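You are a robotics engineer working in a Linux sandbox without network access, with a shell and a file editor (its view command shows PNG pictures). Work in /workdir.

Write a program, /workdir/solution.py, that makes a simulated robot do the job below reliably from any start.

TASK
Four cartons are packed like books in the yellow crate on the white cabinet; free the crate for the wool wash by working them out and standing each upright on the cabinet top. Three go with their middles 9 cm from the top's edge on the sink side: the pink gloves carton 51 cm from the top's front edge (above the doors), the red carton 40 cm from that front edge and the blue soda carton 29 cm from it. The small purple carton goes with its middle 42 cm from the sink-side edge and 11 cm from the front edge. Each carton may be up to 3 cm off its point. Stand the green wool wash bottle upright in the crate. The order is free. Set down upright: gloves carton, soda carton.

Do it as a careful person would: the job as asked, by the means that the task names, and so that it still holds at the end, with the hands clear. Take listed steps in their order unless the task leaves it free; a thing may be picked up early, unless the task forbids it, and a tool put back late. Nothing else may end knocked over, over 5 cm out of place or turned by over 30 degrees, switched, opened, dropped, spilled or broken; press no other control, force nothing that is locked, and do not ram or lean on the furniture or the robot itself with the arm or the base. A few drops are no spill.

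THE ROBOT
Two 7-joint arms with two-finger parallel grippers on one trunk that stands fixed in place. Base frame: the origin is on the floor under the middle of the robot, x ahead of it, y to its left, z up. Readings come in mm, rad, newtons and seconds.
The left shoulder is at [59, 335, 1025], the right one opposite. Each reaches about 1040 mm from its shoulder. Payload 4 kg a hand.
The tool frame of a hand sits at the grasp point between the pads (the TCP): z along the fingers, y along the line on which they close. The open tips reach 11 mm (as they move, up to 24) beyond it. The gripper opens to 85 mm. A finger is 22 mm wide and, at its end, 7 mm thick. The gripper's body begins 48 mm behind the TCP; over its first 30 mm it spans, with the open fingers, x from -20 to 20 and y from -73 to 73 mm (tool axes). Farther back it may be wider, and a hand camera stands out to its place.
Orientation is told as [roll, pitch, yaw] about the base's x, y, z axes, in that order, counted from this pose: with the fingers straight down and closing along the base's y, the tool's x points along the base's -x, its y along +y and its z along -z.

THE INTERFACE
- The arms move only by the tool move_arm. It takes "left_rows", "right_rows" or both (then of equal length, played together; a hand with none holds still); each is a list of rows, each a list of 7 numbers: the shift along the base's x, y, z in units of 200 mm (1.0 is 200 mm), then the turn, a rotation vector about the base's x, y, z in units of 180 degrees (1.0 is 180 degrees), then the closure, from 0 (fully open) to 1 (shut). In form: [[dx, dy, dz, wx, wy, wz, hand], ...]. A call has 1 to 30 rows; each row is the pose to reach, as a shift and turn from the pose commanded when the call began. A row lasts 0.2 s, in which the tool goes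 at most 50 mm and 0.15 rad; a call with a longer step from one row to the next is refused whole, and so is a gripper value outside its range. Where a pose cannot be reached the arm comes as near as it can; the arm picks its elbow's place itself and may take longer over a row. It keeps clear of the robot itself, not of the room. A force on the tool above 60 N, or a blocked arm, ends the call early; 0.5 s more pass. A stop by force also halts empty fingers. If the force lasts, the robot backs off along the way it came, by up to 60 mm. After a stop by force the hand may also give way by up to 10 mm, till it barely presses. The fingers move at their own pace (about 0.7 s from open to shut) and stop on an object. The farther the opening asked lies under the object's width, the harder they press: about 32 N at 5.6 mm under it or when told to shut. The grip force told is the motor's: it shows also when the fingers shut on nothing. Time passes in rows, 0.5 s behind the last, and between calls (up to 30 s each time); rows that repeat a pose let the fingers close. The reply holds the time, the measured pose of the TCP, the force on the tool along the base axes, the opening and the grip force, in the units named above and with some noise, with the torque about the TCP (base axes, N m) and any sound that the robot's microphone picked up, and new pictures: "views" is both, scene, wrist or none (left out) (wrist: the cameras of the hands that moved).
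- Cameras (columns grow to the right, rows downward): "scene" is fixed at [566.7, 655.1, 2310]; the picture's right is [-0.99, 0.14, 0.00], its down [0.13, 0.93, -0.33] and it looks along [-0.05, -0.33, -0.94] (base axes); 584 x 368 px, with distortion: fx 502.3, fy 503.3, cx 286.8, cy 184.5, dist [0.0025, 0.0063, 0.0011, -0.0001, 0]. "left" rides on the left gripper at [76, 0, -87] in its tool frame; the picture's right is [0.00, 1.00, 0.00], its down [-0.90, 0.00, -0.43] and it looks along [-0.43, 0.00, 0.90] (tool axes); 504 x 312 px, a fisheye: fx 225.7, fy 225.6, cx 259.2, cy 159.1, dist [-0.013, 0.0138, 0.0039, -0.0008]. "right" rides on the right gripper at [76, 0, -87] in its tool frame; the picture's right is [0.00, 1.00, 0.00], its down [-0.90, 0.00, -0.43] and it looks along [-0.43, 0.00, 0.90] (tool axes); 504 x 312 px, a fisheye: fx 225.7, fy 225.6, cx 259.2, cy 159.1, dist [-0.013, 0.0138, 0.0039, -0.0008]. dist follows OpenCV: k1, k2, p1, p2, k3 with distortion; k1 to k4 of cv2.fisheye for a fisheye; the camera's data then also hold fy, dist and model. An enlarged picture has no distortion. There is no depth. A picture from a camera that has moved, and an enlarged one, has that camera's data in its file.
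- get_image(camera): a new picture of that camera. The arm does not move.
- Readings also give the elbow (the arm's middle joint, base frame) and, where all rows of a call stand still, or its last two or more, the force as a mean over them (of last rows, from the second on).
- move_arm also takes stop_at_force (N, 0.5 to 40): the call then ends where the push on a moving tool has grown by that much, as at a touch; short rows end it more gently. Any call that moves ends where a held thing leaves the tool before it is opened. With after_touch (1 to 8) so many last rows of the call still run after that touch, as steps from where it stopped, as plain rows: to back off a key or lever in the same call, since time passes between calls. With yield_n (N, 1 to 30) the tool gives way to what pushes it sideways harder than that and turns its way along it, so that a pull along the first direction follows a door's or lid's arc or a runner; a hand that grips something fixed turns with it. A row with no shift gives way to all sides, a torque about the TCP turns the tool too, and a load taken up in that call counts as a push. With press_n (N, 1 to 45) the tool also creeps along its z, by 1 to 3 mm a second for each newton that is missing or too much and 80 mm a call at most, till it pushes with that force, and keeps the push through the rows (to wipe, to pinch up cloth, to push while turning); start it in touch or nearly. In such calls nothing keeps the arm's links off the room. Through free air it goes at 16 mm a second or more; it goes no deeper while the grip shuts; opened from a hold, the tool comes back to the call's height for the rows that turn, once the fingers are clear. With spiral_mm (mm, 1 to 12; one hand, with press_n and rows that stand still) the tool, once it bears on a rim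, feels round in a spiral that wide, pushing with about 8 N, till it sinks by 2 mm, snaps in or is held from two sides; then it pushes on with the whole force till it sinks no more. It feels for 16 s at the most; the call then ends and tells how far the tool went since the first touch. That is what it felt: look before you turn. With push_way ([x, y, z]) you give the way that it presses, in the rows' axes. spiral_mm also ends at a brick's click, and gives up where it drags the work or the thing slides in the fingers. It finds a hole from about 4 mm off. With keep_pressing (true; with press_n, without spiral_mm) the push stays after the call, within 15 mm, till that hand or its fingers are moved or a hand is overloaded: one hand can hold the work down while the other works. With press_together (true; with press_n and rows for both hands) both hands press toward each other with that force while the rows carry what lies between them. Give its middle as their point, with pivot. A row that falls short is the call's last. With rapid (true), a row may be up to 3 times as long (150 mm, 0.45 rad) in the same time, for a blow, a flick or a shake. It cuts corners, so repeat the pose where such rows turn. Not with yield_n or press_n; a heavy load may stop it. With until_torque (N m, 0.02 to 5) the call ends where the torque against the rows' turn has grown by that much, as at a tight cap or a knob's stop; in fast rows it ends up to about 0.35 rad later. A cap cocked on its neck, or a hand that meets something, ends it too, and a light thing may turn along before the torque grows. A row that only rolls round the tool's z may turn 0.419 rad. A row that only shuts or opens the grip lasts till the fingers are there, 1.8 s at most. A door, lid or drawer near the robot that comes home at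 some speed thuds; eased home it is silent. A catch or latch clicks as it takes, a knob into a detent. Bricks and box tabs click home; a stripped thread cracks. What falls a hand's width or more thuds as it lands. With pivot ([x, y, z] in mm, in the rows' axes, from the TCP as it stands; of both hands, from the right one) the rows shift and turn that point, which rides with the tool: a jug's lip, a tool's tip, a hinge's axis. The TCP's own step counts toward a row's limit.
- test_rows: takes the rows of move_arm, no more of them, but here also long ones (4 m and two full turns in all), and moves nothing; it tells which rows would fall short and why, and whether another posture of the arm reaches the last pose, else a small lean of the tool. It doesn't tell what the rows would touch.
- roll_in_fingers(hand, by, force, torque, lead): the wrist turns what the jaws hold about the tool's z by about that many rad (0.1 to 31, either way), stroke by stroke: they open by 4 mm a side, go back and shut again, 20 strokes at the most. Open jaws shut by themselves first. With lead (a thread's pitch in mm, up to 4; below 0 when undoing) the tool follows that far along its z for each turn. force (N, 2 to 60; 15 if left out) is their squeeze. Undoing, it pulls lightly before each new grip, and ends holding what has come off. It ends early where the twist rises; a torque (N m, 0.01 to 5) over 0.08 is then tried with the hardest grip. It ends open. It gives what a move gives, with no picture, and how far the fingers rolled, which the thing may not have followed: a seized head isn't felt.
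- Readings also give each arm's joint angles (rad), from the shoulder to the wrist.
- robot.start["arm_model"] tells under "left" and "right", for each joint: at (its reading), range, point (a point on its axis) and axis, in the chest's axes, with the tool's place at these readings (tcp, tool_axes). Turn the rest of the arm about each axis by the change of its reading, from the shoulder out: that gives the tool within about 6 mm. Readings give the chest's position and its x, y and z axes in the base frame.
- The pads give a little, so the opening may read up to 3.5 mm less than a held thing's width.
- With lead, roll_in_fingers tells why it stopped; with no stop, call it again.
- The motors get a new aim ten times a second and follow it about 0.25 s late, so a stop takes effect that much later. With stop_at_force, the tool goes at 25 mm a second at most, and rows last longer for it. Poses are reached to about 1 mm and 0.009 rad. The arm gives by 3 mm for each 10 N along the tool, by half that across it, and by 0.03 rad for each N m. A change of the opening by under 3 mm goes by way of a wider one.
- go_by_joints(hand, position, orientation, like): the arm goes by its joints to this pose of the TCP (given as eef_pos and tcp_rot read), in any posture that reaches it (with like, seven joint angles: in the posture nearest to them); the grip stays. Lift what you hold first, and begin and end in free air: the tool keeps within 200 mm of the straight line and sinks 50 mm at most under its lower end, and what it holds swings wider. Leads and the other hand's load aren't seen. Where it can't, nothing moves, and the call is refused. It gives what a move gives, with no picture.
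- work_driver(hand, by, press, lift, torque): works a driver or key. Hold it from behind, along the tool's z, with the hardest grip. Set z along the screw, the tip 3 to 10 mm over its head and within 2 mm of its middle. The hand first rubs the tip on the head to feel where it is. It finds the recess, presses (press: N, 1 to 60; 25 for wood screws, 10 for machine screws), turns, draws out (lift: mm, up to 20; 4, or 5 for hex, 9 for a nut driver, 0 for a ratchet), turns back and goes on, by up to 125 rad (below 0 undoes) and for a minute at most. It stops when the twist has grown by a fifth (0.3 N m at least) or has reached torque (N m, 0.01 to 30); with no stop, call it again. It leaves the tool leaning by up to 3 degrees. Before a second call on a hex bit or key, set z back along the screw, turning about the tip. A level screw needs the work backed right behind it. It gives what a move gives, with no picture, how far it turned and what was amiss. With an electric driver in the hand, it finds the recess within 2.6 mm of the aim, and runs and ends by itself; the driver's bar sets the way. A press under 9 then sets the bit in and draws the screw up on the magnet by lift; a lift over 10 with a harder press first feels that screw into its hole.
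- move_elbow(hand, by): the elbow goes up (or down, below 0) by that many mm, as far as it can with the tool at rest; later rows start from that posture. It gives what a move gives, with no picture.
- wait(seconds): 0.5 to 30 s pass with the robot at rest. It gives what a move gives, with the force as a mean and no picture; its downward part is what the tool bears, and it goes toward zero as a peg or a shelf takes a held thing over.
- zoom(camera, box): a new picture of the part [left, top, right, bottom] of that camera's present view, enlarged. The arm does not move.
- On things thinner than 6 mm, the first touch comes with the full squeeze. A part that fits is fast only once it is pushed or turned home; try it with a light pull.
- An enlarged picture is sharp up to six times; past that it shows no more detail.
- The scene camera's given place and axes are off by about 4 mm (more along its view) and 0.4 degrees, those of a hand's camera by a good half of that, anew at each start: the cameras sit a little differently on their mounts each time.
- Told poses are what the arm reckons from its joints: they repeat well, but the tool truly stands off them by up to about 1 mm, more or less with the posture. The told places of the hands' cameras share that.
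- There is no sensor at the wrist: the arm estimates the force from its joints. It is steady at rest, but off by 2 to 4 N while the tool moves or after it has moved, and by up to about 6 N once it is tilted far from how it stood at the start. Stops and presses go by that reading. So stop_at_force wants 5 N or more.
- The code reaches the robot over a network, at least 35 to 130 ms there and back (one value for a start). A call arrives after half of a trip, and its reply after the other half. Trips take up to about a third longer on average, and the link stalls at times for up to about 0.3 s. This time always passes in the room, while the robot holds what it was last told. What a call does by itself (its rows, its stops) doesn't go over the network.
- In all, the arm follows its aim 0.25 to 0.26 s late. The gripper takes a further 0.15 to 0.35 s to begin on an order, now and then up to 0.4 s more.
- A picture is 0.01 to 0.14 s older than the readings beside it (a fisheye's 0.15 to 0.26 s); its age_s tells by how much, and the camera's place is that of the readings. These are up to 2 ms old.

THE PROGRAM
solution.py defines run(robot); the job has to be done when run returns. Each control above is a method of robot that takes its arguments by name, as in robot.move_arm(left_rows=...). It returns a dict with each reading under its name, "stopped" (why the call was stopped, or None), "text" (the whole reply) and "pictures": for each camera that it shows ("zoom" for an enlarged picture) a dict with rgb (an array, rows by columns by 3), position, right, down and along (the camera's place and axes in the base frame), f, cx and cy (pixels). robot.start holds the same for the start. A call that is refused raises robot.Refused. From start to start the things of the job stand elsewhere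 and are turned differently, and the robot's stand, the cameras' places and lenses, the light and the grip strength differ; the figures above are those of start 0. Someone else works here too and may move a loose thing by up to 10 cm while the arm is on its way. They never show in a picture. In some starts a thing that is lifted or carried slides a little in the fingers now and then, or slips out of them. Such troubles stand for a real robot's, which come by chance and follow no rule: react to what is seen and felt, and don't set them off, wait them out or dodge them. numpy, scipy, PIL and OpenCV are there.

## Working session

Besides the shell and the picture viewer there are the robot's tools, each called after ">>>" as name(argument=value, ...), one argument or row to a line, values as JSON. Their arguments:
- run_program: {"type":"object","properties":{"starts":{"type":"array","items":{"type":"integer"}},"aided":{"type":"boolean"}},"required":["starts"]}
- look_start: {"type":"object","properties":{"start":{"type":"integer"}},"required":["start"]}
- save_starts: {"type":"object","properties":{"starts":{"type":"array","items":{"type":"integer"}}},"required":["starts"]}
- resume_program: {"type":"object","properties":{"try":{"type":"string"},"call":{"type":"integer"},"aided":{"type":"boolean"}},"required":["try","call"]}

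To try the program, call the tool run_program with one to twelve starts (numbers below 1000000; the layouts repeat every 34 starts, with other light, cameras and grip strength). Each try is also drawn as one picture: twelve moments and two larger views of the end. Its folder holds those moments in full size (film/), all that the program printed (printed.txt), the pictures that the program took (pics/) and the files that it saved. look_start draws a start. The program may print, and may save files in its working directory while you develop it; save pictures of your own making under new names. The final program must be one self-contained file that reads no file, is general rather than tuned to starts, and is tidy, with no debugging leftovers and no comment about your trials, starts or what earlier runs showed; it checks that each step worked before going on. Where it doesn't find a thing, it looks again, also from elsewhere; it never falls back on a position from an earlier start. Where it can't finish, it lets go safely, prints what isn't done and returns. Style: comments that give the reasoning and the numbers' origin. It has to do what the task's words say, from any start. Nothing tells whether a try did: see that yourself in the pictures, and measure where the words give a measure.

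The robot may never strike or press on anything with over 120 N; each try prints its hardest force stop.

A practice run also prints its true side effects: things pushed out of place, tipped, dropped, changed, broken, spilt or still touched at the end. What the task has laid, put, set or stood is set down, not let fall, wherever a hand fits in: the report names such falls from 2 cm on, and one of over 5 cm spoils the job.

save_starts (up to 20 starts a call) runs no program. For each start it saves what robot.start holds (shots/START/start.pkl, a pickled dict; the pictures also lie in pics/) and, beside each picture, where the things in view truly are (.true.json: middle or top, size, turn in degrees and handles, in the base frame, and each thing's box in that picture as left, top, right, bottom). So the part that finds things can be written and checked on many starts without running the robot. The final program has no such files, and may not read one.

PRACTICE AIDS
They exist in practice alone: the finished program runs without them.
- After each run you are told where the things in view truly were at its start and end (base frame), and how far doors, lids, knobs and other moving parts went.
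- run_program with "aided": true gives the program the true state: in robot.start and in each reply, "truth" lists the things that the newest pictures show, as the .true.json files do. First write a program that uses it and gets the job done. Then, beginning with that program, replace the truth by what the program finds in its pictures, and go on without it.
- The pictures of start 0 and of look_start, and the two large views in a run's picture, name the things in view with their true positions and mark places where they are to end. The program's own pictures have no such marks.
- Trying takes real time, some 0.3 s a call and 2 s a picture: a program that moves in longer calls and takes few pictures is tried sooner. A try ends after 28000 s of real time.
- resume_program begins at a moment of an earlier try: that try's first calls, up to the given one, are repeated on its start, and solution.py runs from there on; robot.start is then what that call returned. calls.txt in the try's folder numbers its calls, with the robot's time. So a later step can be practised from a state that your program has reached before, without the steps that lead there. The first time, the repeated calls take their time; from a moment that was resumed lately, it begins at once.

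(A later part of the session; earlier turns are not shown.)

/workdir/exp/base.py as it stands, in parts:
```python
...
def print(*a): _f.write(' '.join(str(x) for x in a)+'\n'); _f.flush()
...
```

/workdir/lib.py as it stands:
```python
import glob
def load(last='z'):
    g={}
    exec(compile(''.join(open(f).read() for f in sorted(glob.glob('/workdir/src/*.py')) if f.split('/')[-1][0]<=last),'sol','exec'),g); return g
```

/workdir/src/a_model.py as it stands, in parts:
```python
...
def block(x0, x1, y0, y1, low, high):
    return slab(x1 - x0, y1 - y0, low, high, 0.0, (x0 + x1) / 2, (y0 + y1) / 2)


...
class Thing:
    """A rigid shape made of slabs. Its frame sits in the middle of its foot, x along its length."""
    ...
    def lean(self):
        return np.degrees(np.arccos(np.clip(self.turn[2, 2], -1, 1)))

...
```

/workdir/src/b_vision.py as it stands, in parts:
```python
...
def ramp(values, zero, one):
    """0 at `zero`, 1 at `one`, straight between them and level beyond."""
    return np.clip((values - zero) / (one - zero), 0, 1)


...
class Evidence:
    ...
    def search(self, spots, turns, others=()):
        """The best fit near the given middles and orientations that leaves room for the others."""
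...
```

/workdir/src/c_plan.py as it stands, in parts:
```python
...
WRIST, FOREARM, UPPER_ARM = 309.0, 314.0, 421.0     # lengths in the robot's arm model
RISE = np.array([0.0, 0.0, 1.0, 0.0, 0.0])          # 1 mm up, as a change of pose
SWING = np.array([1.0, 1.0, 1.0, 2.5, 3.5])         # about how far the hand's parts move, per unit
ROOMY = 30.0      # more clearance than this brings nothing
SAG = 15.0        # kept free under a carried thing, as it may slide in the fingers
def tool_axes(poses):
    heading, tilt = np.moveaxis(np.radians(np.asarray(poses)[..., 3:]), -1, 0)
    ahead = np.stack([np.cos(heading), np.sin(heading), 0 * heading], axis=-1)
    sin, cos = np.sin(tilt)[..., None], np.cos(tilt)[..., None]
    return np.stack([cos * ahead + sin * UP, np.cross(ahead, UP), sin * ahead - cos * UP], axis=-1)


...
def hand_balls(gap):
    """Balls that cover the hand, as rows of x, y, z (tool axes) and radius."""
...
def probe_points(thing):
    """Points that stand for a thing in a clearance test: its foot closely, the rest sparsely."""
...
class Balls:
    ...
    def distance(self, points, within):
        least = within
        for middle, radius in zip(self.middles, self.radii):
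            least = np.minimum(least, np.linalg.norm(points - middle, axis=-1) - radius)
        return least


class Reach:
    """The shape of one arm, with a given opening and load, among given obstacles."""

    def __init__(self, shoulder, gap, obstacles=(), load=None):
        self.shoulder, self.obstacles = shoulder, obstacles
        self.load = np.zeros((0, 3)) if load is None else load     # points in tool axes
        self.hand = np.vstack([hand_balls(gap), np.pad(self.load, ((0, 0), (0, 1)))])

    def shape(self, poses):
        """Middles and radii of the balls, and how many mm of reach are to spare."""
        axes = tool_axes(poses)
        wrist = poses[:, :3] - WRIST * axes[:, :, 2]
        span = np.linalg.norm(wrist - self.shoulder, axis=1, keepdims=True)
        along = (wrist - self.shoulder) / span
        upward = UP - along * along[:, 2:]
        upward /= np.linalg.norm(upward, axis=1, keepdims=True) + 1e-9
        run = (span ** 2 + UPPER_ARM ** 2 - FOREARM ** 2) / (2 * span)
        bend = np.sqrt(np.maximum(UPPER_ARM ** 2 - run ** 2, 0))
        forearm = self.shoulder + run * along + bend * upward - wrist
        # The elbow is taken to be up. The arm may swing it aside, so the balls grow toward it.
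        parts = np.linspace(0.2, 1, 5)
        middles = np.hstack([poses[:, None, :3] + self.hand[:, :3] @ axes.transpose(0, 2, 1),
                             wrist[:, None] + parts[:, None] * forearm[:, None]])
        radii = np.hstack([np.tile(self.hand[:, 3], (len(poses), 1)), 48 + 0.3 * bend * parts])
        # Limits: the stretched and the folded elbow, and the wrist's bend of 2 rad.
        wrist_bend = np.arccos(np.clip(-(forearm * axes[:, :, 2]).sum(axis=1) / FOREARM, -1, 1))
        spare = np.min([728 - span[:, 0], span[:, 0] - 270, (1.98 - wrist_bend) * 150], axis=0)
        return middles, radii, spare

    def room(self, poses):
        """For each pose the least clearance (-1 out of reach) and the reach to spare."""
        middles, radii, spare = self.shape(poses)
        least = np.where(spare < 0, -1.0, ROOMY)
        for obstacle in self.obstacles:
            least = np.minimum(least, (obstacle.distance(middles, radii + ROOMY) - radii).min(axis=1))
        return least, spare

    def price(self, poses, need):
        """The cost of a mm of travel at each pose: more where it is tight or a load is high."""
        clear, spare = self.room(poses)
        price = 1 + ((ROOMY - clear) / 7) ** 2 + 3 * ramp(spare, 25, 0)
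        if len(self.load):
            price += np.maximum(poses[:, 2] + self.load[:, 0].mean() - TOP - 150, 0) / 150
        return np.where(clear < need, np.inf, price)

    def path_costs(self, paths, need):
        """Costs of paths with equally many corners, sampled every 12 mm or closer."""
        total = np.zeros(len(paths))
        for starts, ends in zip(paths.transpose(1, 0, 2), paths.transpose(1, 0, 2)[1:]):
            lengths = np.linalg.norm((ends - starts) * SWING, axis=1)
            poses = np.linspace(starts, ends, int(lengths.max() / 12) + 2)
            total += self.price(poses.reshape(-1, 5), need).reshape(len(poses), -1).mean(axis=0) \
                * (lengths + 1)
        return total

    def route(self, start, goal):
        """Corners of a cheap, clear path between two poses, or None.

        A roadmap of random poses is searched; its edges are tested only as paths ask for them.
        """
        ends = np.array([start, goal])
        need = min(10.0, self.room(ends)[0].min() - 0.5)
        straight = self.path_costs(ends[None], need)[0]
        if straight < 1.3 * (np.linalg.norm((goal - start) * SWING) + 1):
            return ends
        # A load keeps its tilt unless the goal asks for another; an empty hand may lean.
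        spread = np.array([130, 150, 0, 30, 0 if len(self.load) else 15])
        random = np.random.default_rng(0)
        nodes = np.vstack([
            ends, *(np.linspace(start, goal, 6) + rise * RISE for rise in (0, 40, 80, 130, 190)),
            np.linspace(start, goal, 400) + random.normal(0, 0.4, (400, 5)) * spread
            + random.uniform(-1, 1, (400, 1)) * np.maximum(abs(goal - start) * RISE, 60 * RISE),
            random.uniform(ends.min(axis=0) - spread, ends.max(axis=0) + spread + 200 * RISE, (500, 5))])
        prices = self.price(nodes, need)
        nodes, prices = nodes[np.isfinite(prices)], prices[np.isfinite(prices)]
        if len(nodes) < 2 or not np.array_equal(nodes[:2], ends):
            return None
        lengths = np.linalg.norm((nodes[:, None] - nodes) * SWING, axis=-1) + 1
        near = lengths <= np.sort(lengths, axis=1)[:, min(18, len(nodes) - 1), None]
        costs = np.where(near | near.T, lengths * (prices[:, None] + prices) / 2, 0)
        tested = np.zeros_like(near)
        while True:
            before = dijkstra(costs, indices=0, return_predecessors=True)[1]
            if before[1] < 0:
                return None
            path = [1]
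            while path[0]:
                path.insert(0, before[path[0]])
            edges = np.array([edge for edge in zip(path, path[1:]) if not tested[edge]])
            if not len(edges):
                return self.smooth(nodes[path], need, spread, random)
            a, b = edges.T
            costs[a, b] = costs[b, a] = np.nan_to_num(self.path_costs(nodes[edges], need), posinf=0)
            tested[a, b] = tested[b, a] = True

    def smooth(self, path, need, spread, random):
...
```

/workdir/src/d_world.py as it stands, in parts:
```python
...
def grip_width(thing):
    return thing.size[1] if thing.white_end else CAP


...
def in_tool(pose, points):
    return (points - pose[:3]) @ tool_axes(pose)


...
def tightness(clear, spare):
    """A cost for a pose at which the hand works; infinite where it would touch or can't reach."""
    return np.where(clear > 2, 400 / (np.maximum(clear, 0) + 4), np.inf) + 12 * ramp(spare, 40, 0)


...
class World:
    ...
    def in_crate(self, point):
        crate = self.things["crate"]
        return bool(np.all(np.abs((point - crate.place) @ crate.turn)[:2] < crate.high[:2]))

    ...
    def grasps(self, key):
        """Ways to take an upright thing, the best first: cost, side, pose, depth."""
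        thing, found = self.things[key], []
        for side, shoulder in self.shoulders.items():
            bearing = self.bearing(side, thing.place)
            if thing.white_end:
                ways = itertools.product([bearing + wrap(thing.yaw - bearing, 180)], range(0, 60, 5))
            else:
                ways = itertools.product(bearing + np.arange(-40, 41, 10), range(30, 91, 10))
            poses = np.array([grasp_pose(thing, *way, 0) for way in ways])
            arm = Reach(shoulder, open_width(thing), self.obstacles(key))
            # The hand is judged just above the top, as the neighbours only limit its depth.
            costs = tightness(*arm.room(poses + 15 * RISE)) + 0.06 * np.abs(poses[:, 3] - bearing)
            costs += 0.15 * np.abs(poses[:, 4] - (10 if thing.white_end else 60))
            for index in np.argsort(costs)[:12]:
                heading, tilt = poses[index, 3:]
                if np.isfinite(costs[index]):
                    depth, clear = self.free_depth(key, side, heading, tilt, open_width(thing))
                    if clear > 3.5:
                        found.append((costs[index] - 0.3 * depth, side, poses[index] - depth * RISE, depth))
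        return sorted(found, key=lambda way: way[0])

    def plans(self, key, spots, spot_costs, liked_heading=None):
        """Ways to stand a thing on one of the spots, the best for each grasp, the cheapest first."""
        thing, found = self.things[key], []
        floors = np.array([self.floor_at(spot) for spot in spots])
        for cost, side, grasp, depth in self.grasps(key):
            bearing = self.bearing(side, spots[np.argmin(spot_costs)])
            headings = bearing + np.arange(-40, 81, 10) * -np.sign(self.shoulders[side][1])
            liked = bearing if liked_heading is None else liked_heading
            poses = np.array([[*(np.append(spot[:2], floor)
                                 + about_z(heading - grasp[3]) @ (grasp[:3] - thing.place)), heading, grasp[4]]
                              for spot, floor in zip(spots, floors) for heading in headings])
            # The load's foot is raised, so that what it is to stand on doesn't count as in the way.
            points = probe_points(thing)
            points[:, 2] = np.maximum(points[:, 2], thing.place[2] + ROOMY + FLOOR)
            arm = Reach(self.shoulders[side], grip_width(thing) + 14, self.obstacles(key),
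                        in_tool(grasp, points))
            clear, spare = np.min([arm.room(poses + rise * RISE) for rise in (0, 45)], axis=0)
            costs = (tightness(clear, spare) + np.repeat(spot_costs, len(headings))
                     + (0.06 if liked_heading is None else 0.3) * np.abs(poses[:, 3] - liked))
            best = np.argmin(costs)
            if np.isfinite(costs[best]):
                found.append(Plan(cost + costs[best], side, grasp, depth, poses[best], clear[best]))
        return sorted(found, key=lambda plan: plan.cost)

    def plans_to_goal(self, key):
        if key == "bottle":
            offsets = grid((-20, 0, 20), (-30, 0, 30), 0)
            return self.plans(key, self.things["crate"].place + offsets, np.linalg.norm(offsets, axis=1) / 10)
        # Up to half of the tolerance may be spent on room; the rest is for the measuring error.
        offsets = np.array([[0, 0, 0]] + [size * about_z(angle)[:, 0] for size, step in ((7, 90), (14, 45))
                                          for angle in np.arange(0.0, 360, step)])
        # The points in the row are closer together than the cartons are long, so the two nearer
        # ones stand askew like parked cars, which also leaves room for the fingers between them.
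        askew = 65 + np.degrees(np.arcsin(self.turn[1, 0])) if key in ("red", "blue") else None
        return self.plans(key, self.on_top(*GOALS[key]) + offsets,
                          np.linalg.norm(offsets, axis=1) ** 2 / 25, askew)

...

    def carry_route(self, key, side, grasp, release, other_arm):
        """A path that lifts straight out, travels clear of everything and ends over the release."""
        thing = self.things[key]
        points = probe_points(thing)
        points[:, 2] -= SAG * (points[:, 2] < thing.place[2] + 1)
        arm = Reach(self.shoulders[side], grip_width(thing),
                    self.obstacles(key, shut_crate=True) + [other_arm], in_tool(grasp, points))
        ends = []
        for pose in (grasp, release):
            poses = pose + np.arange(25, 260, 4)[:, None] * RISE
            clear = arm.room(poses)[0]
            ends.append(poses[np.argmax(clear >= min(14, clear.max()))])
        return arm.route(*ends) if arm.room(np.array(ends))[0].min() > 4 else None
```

```bash
cd /workdir && python3 - <<'E'
p='src/c_plan.py'; s=open(p).read()
a=s.index('class Reach:')
s=s[:a]+'''class Reach:
    """The shape of one arm, with a given opening and load, among given obstacles."""

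    def __init__(self, shoulder, gap, obstacles=(), load=None, ground=None):
        self.shoulder, self.obstacles = shoulder, obstacles
        self.load = np.zeros((0, 3)) if load is None else load     # points in tool axes
        self.ground = ground                                       # what a load should stay over
        self.hand = np.vstack([hand_balls(gap), np.pad(self.load, ((0, 0), (0, 1)))])

    def shape(self, poses):
        """Middles and radii of the balls, and how many mm of reach are to spare."""
        axes = tool_axes(poses)
        wrist = poses[:, :3] - WRIST * axes[:, :, 2]
        span = np.linalg.norm(wrist - self.shoulder, axis=1, keepdims=True)
        along = (wrist - self.shoulder) / span
        upward = UP - along * along[:, 2:]
        upward /= np.linalg.norm(upward, axis=1, keepdims=True) + 1e-9
        run = (span ** 2 + UPPER_ARM ** 2 - FOREARM ** 2) / (2 * span)
        bend = np.sqrt(np.maximum(UPPER_ARM ** 2 - run ** 2, 0))
        forearm = self.shoulder + run * along + bend * upward - wrist
        # The elbow is taken to be up. The arm may swing it aside, so the balls grow toward it.
        parts = np.linspace(0.2, 1, 5)
        middles = np.hstack([poses[:, None, :3] + self.hand[:, :3] @ axes.transpose(0, 2, 1),
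                             wrist[:, None] + parts[:, None] * forearm[:, None]])
        radii = np.hstack([np.tile(self.hand[:, 3], (len(poses), 1)), 48 + 0.3 * bend * parts])
        # Limits: the stretched and the folded elbow, and the wrist's bend of 2 rad.
        wrist_bend = np.arccos(np.clip(-(forearm * axes[:, :, 2]).sum(axis=1) / FOREARM, -1, 1))
        spare = np.min([728 - span[:, 0], span[:, 0] - 270, (1.98 - wrist_bend) * 150], axis=0)
        return middles, radii, spare

    def room(self, poses):
        """For each pose the least clearance, far below 0 if out of reach, and the reach to spare."""
        middles, radii, spare = self.shape(poses)
        least = np.minimum(ROOMY, ROOMY + 20 * spare)
        for obstacle in self.obstacles:
            least = np.minimum(least, (obstacle.distance(middles, radii + ROOMY) - radii).min(axis=1))
        return least, spare

    def price(self, poses, need):
        """The cost of a mm of travel at each pose: more where it is tight or a fall would be bad."""
        clear, spare = self.room(poses)
        price = 1 + ((ROOMY - clear) / 7) ** 2 + 3 * ramp(spare, 25, 0)
        if self.ground is not None:
            load = poses[:, :3] + tool_axes(poses) @ self.load.mean(axis=0)
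            price += np.maximum(load[:, 2] - TOP - 100, 0) / 100
            load[:, 2] = TOP - 100
            price += 3 * ramp(self.ground.distance(load), -50, 0)
        return np.where(clear < need(poses), np.inf, price)

    def path_costs(self, paths, need):
        """Costs of paths with equally many corners, sampled every 10 mm or closer."""
        total = np.zeros(len(paths))
        for starts, ends in zip(paths.transpose(1, 0, 2), paths.transpose(1, 0, 2)[1:]):
            lengths = np.linalg.norm((ends - starts) * SWING, axis=1)
            poses = np.linspace(starts, ends, int(lengths.max() / 10) + 2)
            prices = self.price(poses.reshape(-1, 5), need).reshape(len(poses), -1)
            total += prices.mean(axis=0) * (lengths + 1)
        return total

    def route(self, start, goal):
        """Corners of a cheap, clear path between two poses, or None.

        A roadmap of random poses is searched; its edges are tested only as paths ask for them.
        """
        ends = np.array([start, goal])
        at_ends = self.room(ends)[0]

        def need(poses):
            """12 mm of clearance; less close to an end that has less itself."""
            away = np.linalg.norm((poses[:, None] - ends) * SWING, axis=-1)
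            return np.minimum(12, (at_ends - 2 + 0.1 * away).min(axis=1))

        if at_ends[1] < 2:
            return None
        if self.path_costs(ends[None], need)[0] < 1.3 * (np.linalg.norm((goal - start) * SWING) + 1):
            return ends
        # A load keeps its tilt; an empty hand may lean.
        spread = np.array([130, 150, 0, 30, 0 if len(self.load) else 15])
        random = np.random.default_rng(0)
        nodes = np.vstack([
            ends, *(np.linspace(start, goal, 6) + rise * RISE for rise in (0, 40, 80, 130, 190)),
            np.repeat(ends, 60, axis=0) + random.normal(0, 0.25, (120, 5)) * (spread + 80 * RISE),
            np.linspace(start, goal, 400) + random.normal(0, 0.4, (400, 5)) * spread
            + random.uniform(-1, 1, (400, 1)) * np.maximum(abs(goal - start) * RISE, 60 * RISE),
            random.uniform(ends.min(axis=0) - spread, ends.max(axis=0) + spread + 200 * RISE, (500, 5))])
        prices = self.price(nodes, need)
        nodes, prices = nodes[np.isfinite(prices)], prices[np.isfinite(prices)]
'''+s[s.index("        lengths = np.linalg.norm((nodes[:, None] - nodes)"):]
open(p,'w').write(s)
p='src/d_world.py'; s=open(p).read()
s=s[:s.index('    def carry_route')]+'''    def carry_route(self, key, side, grasp, release, other_arm):
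        """A path that starts straight above the grasp and ends straight above the release."""
        thing = self.things[key]
        points = probe_points(thing)
        points[:, 2] -= SAG * (points[:, 2] < thing.place[2] + 1)
        shape = self.shoulders[side], grip_width(thing)
        obstacles, load = self.obstacles(key, shut_crate=True), in_tool(grasp, points)
        ends = []
        for pose in (grasp, release):
            poses = pose + np.arange(SAG + 15, 260, 4)[:, None] * RISE
            # In the crate the way is straight up or down, past the rim and the other cartons.
            packed = [other for other in obstacles if self.in_crate(pose[:3]) and self.in_crate(other.place)]
            ends.append(poses[np.argmax(Reach(*shape, packed, load).room(poses)[0] > 14)])
        ground = Thing("top", [block(0, TOP_SIZE[0], 0, TOP_SIZE[1], -200, 0)]).at(self.corner, self.turn)
        return Reach(*shape, obstacles + [other_arm], load, ground).route(*ends)


'''
s=s.replace('''    def plans(self, key, spots, spot_costs, liked_heading=None):''','''    def plans(self, key, spots, spot_costs, askew=None):''')
s=s.replace('''            headings = bearing + np.arange(-40, 81, 10) * -np.sign(self.shoulders[side][1])
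            liked = bearing if liked_heading is None else liked_heading
''','''            inward = -np.sign(self.shoulders[side][1])
            headings = bearing + inward * np.arange(-40, 81, 10)
''')
s=s.replace('''            costs = (tightness(clear, spare) + np.repeat(spot_costs, len(headings))
                     + (0.06 if liked_heading is None else 0.3) * np.abs(poses[:, 3] - liked))
''','''            costs = tightness(clear, spare) + np.repeat(spot_costs, len(headings))
            if askew:
                costs += 0.3 * np.abs(np.abs(poses[:, 3]) - askew)
            else:
                costs += 0.06 * np.abs(poses[:, 3] - bearing)
''')
s=s.replace('''        askew = 65 + np.degrees(np.arcsin(self.turn[1, 0])) if key in ("red", "blue") else None
''','''        askew = 65 if key in ("red", "blue") else None
''')
s=s.replace("12 * ramp(spare, 40, 0)","8 * ramp(spare, 35, 0)").replace("costs[index] - 0.3 * depth","costs[index] - 0.5 * min(depth, 32)")
open(p,'w').write(s)
E
(python3 t_plan.py "range(0,34,2)" > /tmp/p0.txt & python3 t_plan.py "range(1,34,2)" > /tmp/p1.txt; wait); sort -n /tmp/p0.txt /tmp/p1.txt
```

```text
0 7s pin r t35 a0>12 d27 c25/25 m0 h188 v88|blu r t10 a0>67 d17 c30/-39 m0 h204 v59|red r t35 a0>64 d34 c15/20 m7 h136 v85|pur l t10 a0>-3 d40 c20/24 m7 h132 v193|bot r t70 a18>41 d28 c30/2 m0 h141 v182
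1 7s pin r t35 a0>12 d27 c30/30 m0 h188 v84|blu r t10 a0>67 d24 c30/17 m0 h198 v88|red r t35 a0>64 d34 c15/20 m7 h225 v83|pur l t10 a0>-13 d40 c30/30 m7 h135 v180|bot r t60 a22>40 d28 c30/26 m0 h139 v212
2 6s pin r t35 a0>12 d27 c30/30 m0 h188 v88|blu r t10 a0>67 d17 c30/-39 m0 h204 v59|red r t35 a0>64 d34 c15/20 m7 h133 v85|pur l t10 a0>-3 d40 c20/24 m7 h132 v193|bot r t60 a27>41 d28 c30/27 m0 h151 v224
3 6s pin r t40 a0>32 d27 c23/24 m7 h189 v62|blu r t10 a0>67 d17 c28/30 m0 h194 v61|red r t20 a0>64 d40 c12/21 m7 h219 v20|pur r t10 a0>53 d40 c30/30 m0 h137 v142|bot l t70 a-17>-45 d28 c30/19 m0 h136 v198
4 7s pin r t35 a0>12 d27 c27/27 m7 h190 v72|blu r t10 a0>67 d24 c30/18 m0 h200 v88|red r t20 a0>64 d40 c12/19 m7 h133 v80|pur r t10 a0>53 d40 c30/30 m0 h137 v151|bot r t70 a17>17 d28 c30/8 m0 h141 v173
5 6s pin r t45 a0>12 d27 c30/30 m0 h185 v88|blu r t15 a0>66 d17 c30/-39 m0 h198 v74|red r t40 a0>63 d31 c14/20 m7 h245 v21|pur l t10 a0>-11 d40 c26/27 m7 h135 v186|bot l t60 a-27>-38 d28 c30/26 m0 h147 v229
6 9s bot r t60 a19>26 d28 c28/30 m0 h53 v168|pin r t35 a0>12 d27 c30/30 m0 h190 v88|blu r t10 a0>67 d23 c30/14 m0 h193 v88|red r t35 a0>64 d34 c15/20 m7 h146 v85|pur r t10 a0>53 d40 c30/30 m0 h133 v115|bot r t60 a26>35 d28 c30/17 m0 h147 v165
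7 6s pin r t45 a0>15 d27 c30/30 m0 h190 v85|blu r t15 a0>60 d17 c30/30 m0 h199 v87|red r t40 a0>67 d31 c14/19 m7 h154 v85|pur r t15 a0>52 d40 c30/30 m0 h133 v115|bot l t70 a5>-42 d24 c30/0 m0 h143 v171
8 6s pin r t40 a0>8 d27 c30/30 m0 h188 v89|blu r t10 a0>61 d24 c30/17 m0 h195 v71|red r t40 a0>69 d31 c14/26 m7 h231 v75|pur r t10 a0>27 d40 c28/28 m0 h138 v168|bot l t60 a-28>-43 d28 c30/25 m0 h146 v226
9 6s pin r t35 a0>12 d27 c30/30 m0 h190 v84|blu r t10 a0>67 d17 c30/-39 m0 h200 v46|red r t35 a0>64 d34 c15/20 m7 h231 v74|pur l t10 a0>-23 d40 c28/28 m0 h135 v170|bot l t60 a-28>-43 d28 c30/21 m0 h134 v215
10 6s pin r t55 a0>14 d20 c30/30 m0 h185 v82|blu r t25 a0>59 d23 c29/-38 m0 h200 v53|red r t55 a0>66 d20 c14/19 m7 h132 v83|pur l t10 a0>-13 d40 c30/30 m0 h130 v159|bot r t90 a25>25 d28 c30/19 m0 h138 v210
11 6s pin r t40 a0>8 d27 c30/30 m0 h185 v89|blu r t10 a0>61 d23 c30/15 m0 h197 v54|red r t40 a0>69 d31 c14/27 m7 h134 v77|pur r t10 a0>17 d40 c30/30 m0 h135 v172|bot r t80 a23>1 d28 c30/10 m0 h146 v226
12 6s pin r t35 a0>12 d27 c30/30 m0 h190 v88|blu r t10 a0>67 d23 c30/24 m0 h199 v88|red r t35 a0>64 d34 c15/20 m7 h229 v79|pur r t10 a0>53 d40 c30/30 m0 h133 v115|bot r t60 a25>35 d28 c30/15 m0 h152 v165
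13 6s pin r t35 a0>12 d27 c30/28 m0 h190 v82|blu r t10 a0>67 d23 c30/-38 m0 h208 v39|red r t35 a0>64 d34 c15/20 m7 h238 v85|pur l t10 a0>-13 d40 c30/30 m0 h135 v173|bot l t60 a-29>-43 d28 c30/26 m0 h143 v226
14 6s pin r t40 a0>19 d27 c30/30 m0 h190 v84|blu r t10 a0>66 d17 c30/-40 m0 h199 v77|red r t25 a0>62 d40 c14/14 m7 h161 v86|pur l t10 a0>-9 d40 c30/30 m0 h147 v115|bot l t70 a17>-20 d28 c30/9 m0 h138 v172
15 6s pin r t40 a0>8 d27 c30/30 m0 h190 v85|blu r t10 a0>61 d23 c30/27 m0 h201 v88|red r t40 a0>69 d31 c14/18 m7 h150 v77|pur r t10 a0>47 d40 c30/30 m0 h133 v115|bot r t70 a21>6 d28 c30/0 m0 h141 v169
16 6s pin r t45 a0>12 d27 c30/30 m0 h190 v88|blu r t15 a0>66 d17 c30/30 m0 h197 v88|red r t40 a0>63 d31 c14/20 m7 h150 v85|pur r t10 a0>50 d40 c30/30 m0 h135 v115|bot* r t70 a27>12 d28 c30/24 m0 h243 v156
17 6s pin r t35 a0>9 d27 c30/30 m0 h190 v82|blu r t10 a0>62 d24 c30/18 m0 h194 v88|red r t35 a0>70 d34 c14/20 m7 h135 v78|pur r t10 a0>30 d40 c30/27 m0 h130 v164|bot r t60 a21>33 d28 c30/26 m0 h141 v214
18 6s pin r t45 a0>28 d27 c30/30 m0 h190 v83|blu r t10 a0>61 d17 c30/-39 m0 h203 v63|red r t40 a0>69 d31 c14/24 m7 h241 v49|pur l t10 a0>-7 d40 c29/30 m7 h140 v183|bot r t60 a17>32 d28 c30/28 m0 h139 v203
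19 6s pin r t40 a0>16 d27 c30/30 m0 h188 v88|blu r t10 a0>62 d17 c30/-41 m0 h204 v43|red r t35 a0>68 d34 c13/18 m7 h133 v85|pur l t10 a0>-7 d40 c17/17 m7 h133 v199|bot r t70 a28>45 d28 c30/18 m0 h137 v248
20 6s pin r t40 a0>8 d27 c30/30 m0 h190 v82|blu r t10 a0>71 d23 c30/25 m0 h198 v51|red r t35 a0>59 d34 c14/17 m7 h225 v23|pur r t10 a0>47 d40 c30/30 m0 h146 v142|bot r t60 a17>28 d28 c30/28 m0 h148 v190
21 6s pin r t35 a0>9 d27 c30/30 m0 h190 v82|blu r t10 a0>62 d17 c30/29 m0 h194 v88|red r t35 a0>70 d34 c14/26 m7 h132 v78|pur r t10 a0>30 d40 c29/29 m0 h130 v165|bot l t60 a-22>-47 d28 c30/-2 m0 h155 v222
22 6s pin r t45 a0>15 d27 c30/30 m0 h190 v88|blu r t15 a0>60 d23 c30/14 m0 h196 v86|red r t40 a0>67 d31 c14/19 m7 h155 v85|pur r t15 a0>52 d40 c30/30 m0 h133 v115|bot r t70 a25>37 d28 c30/23 m0 h218 v156
23 5s pin r t35 a0>9 d27 c30/30 m0 h190 v85|blu r t10 a0>62 d24 c30/18 m0 h195 v88|red r t35 a0>70 d34 c14/21 m7 h150 v78|pur r t10 a0>50 d40 c30/30 m0 h133 v115|bot l t70 a6>-54 d28 c30/12 m0 h144 v176
24 6s pin r t40 a0>42 d27 c17/19 m6 h189 v61|blu r t10 a0>67 d17 c30/30 m0 h198 v68|red r t20 a0>64 d40 c12/20 m7 h212 v-6|pur r t10 a0>53 d40 c30/30 m0 h137 v153|bot r t60 a20>37 d28 c30/19 m0 h136 v187
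25 6s pin r t35 a0>12 d27 c30/30 m0 h185 v88|blu r t10 a0>67 d17 c30/-39 m0 h198 v34|red r t35 a0>64 d34 c15/20 m7 h225 v83|pur l t10 a0>-13 d40 c30/30 m0 h135 v174|bot l t60 a-27>-43 d28 c30/26 m0 h146 v223
26 7s pin r t45 a0>12 d27 c30/30 m0 h190 v88|blu r t15 a0>66 d17 c30/30 m0 h199 v59|red r t40 a0>63 d31 c14/12 m7 h132 v85|pur r t10 a0>50 d40 c30/30 m0 h137 v153|bot r t70 a23>34 d28 c30/30 m0 h138 v203
27 6s pin r t35 a0>22 d27 c20/27 m7 h189 v75|blu r t10 a0>67 d17 c30/-39 m0 h203 v64|red r t20 a0>64 d40 c12/19 m7 h138 v80|pur r t10 a0>43 d40 c30/25 m0 h149 v159|bot l t70 a-26>-44 d27 c30/6 m0 h140 v189
28 8s pin r t35 a0>12 d27 c30/30 m0 h189 v88|blu r t10 a0>67 d17 c30/-39 m0 h211 v29|red r t35 a0>64 d34 c15/20 m7 h248 v76|pur l t10 a0>-3 d40 c15/17 m7 h133 v201|bot l t60 a-29>-40 d28 c30/25 m0 h143 v220
29 7s pin r t35 a0>12 d27 c30/30 m0 h190 v82|blu r t10 a0>67 d17 c30/30 m0 h198 v60|red r t35 a0>64 d34 c15/20 m7 h132 v85|pur r t10 a0>53 d40 c30/30 m0 h137 v152|bot r t70 a23>17 d28 c30/17 m0 h140 v204
30 8s pin r t35 a0>12 d27 c25/30 m7 h188 v81|blu r t10 a0>67 d24 c30/17 m0 h195 v88|red r t20 a0>64 d40 c12/15 m7 h134 v80|pur l t10 a0>-3 d40 c15/17 m7 h133 v201|bot r t70 a19>41 d28 c30/29 m0 h139 v187
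31 7s pin r t35 a0>12 d27 c30/30 m0 h190 v88|blu r t10 a0>67 d23 c30/24 m0 h198 v88|red r t35 a0>64 d34 c15/20 m7 h150 v85|pur r t10 a0>53 d40 c30/30 m0 h135 v115|bot l t70 a-4>-51 d28 c30/7 m0 h217 v176
32 6s pin l t35 a0>-14 d27 c30/30 m0 h186 v84|blu l t10 a0>-69 d17 c30/30 m7 h198 v91|red l t25 a0>-66 d40 c10/18 m7 h133 v93|pur l t10 a0>19 d40 c30/30 m0 h133 v139|bot l t60 a28>-3 d28 c30/12 m0 h232 v194
33 7s pin r t35 a0>5 d27 c30/30 m0 h190 v83|blu r t10 a0>67 d17 c30/30 m0 h194 v84|red r t20 a0>66 d40 c13/22 m7 h131 v80|pur r t10 a0>47 d40 c30/30 m0 h149 v154|bot r t70 a22>-3 d28 c30/11 m0 h147 v209
```

```bash
cd /workdir && python3 - <<'E'
import glob,re,numpy as np
for d in sorted(glob.glob('runs/006*')):
    L=open(d+'/log.txt').read().split('\n'); out=[]; cur=None
    for a,b in zip(L,L[1:]):
        if not b.startswith('    truth'): continue
        tag=a.split()[0]; m=re.search(r'truth (\w+) \[.*?\] (\S+) (\S+) rel \[(.*?)\]',b)
        if not m: continue
        rel=np.array(m.group(4).split(),float); g=re.search(r'gap (\S+) (\S+)',a)
        if tag=='shut': r0=rel; out.append('|'+m.group(1)[:3]+'(%s,%s)'%(g.group(1),g.group(2).split('.')[0])); last=0
        elif tag in('lift','carry','lower'):
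            dz=rel[2]-r0[2]; out.append((tag[0] if tag!='lower' else 'w')+('%d'%(dz-last) if abs(dz-last)>2 else '')); last=dz
    print(d[-2:],' '.join(out))
E
```

```text
35 |pin(39.5,8) l l l l c c c w |blu(54.9,34) l l l l c c w |red(39.5,9) l l l l c c w |pur(39.5,6) l l l l c c w |bot(48.9,38) l l c c c w
36 |pin(39.3,9) l l l l c c c w |blu(54.9,29) l l l l c c w |red(39.3,12) l l l l c c w |pur(39.6,7) l l l l c c w |bot(48.3,28) l l c c c w
43 |pin(39.7,10) l l l l c c c w |blu(55.2,31) l l l l c c-5 w |red(39.7,11) l l l l c c-6 w |pur(39.7,7) l l l l c c w |bot(48.8,30) l l c c c w
47 |pin(39.4,6) l l l l c c c w |blu(55.1,27) l l l l c c w |red(39.4,10) l-15 l l l c c
58 |pin(39.7,8) l l l l c c c w |blu(54.7,30) l l l l c c w |red(39.7,8) l l l l c c w |pur(39.7,7) l l l l c c w |bot(47.7,29) l l c c c w
59 |pin(39.3,10) l l l l c c c w |blu(54.9,39) l l-46 l |blu(55.2,39) l l l l-3 c c w |red(39.6,10) l l l l c c w |pur(39.6,5) l l l l c c w |bot(48.9,43) l l-138
62 |pin(39.6,10) l l l l c c c w |blu(54.8,44) l l l l c c w |red(39.2,12) l l l l c c
63 |pin(39.6,9) l l l l-4 c c c w |blu(55.2,27) l l-45 l |blu(55.2,22) l l l-4 l c c w |red(39.1,10) l l l l c c-4 w-35 |red(39.1,12) l l l l c c w-7 |pur(39.6,7) l l l l c c w |bot(48.0,27) l l c c c w
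69 |pin(39.6,8) l l l l c c c w |blu(54.8,36) l l l l c c w |red(39.6,10) l l l l c c w |pur(39.6,7) l l l l c c w |bot(48.4,35) l l c c c w
70 |pin(39.3,12) l l l l c c c w |blu(55.2,36) l l l l c-5 c-7 w |red(39.3,15) l l l-5 l c c-5 w |pur(39.6,9) l l l l c c w |bot(48.3,36) l l c c c w
93 |pin(39.6,6) l l l l c-3 c c w |blu(54.8,30) l-7 l-38 |blu(55.1,30) l l l l c-6 c w |red(39.6,10) l l l l c c-5 w |pur(39.6,4) l l l l c c w |bot(48.8,38) l l c c c w
96 |pin(39.7,8) l l l l c4 c c w |blu(54.9,32) l-17 l l l c c-229
```

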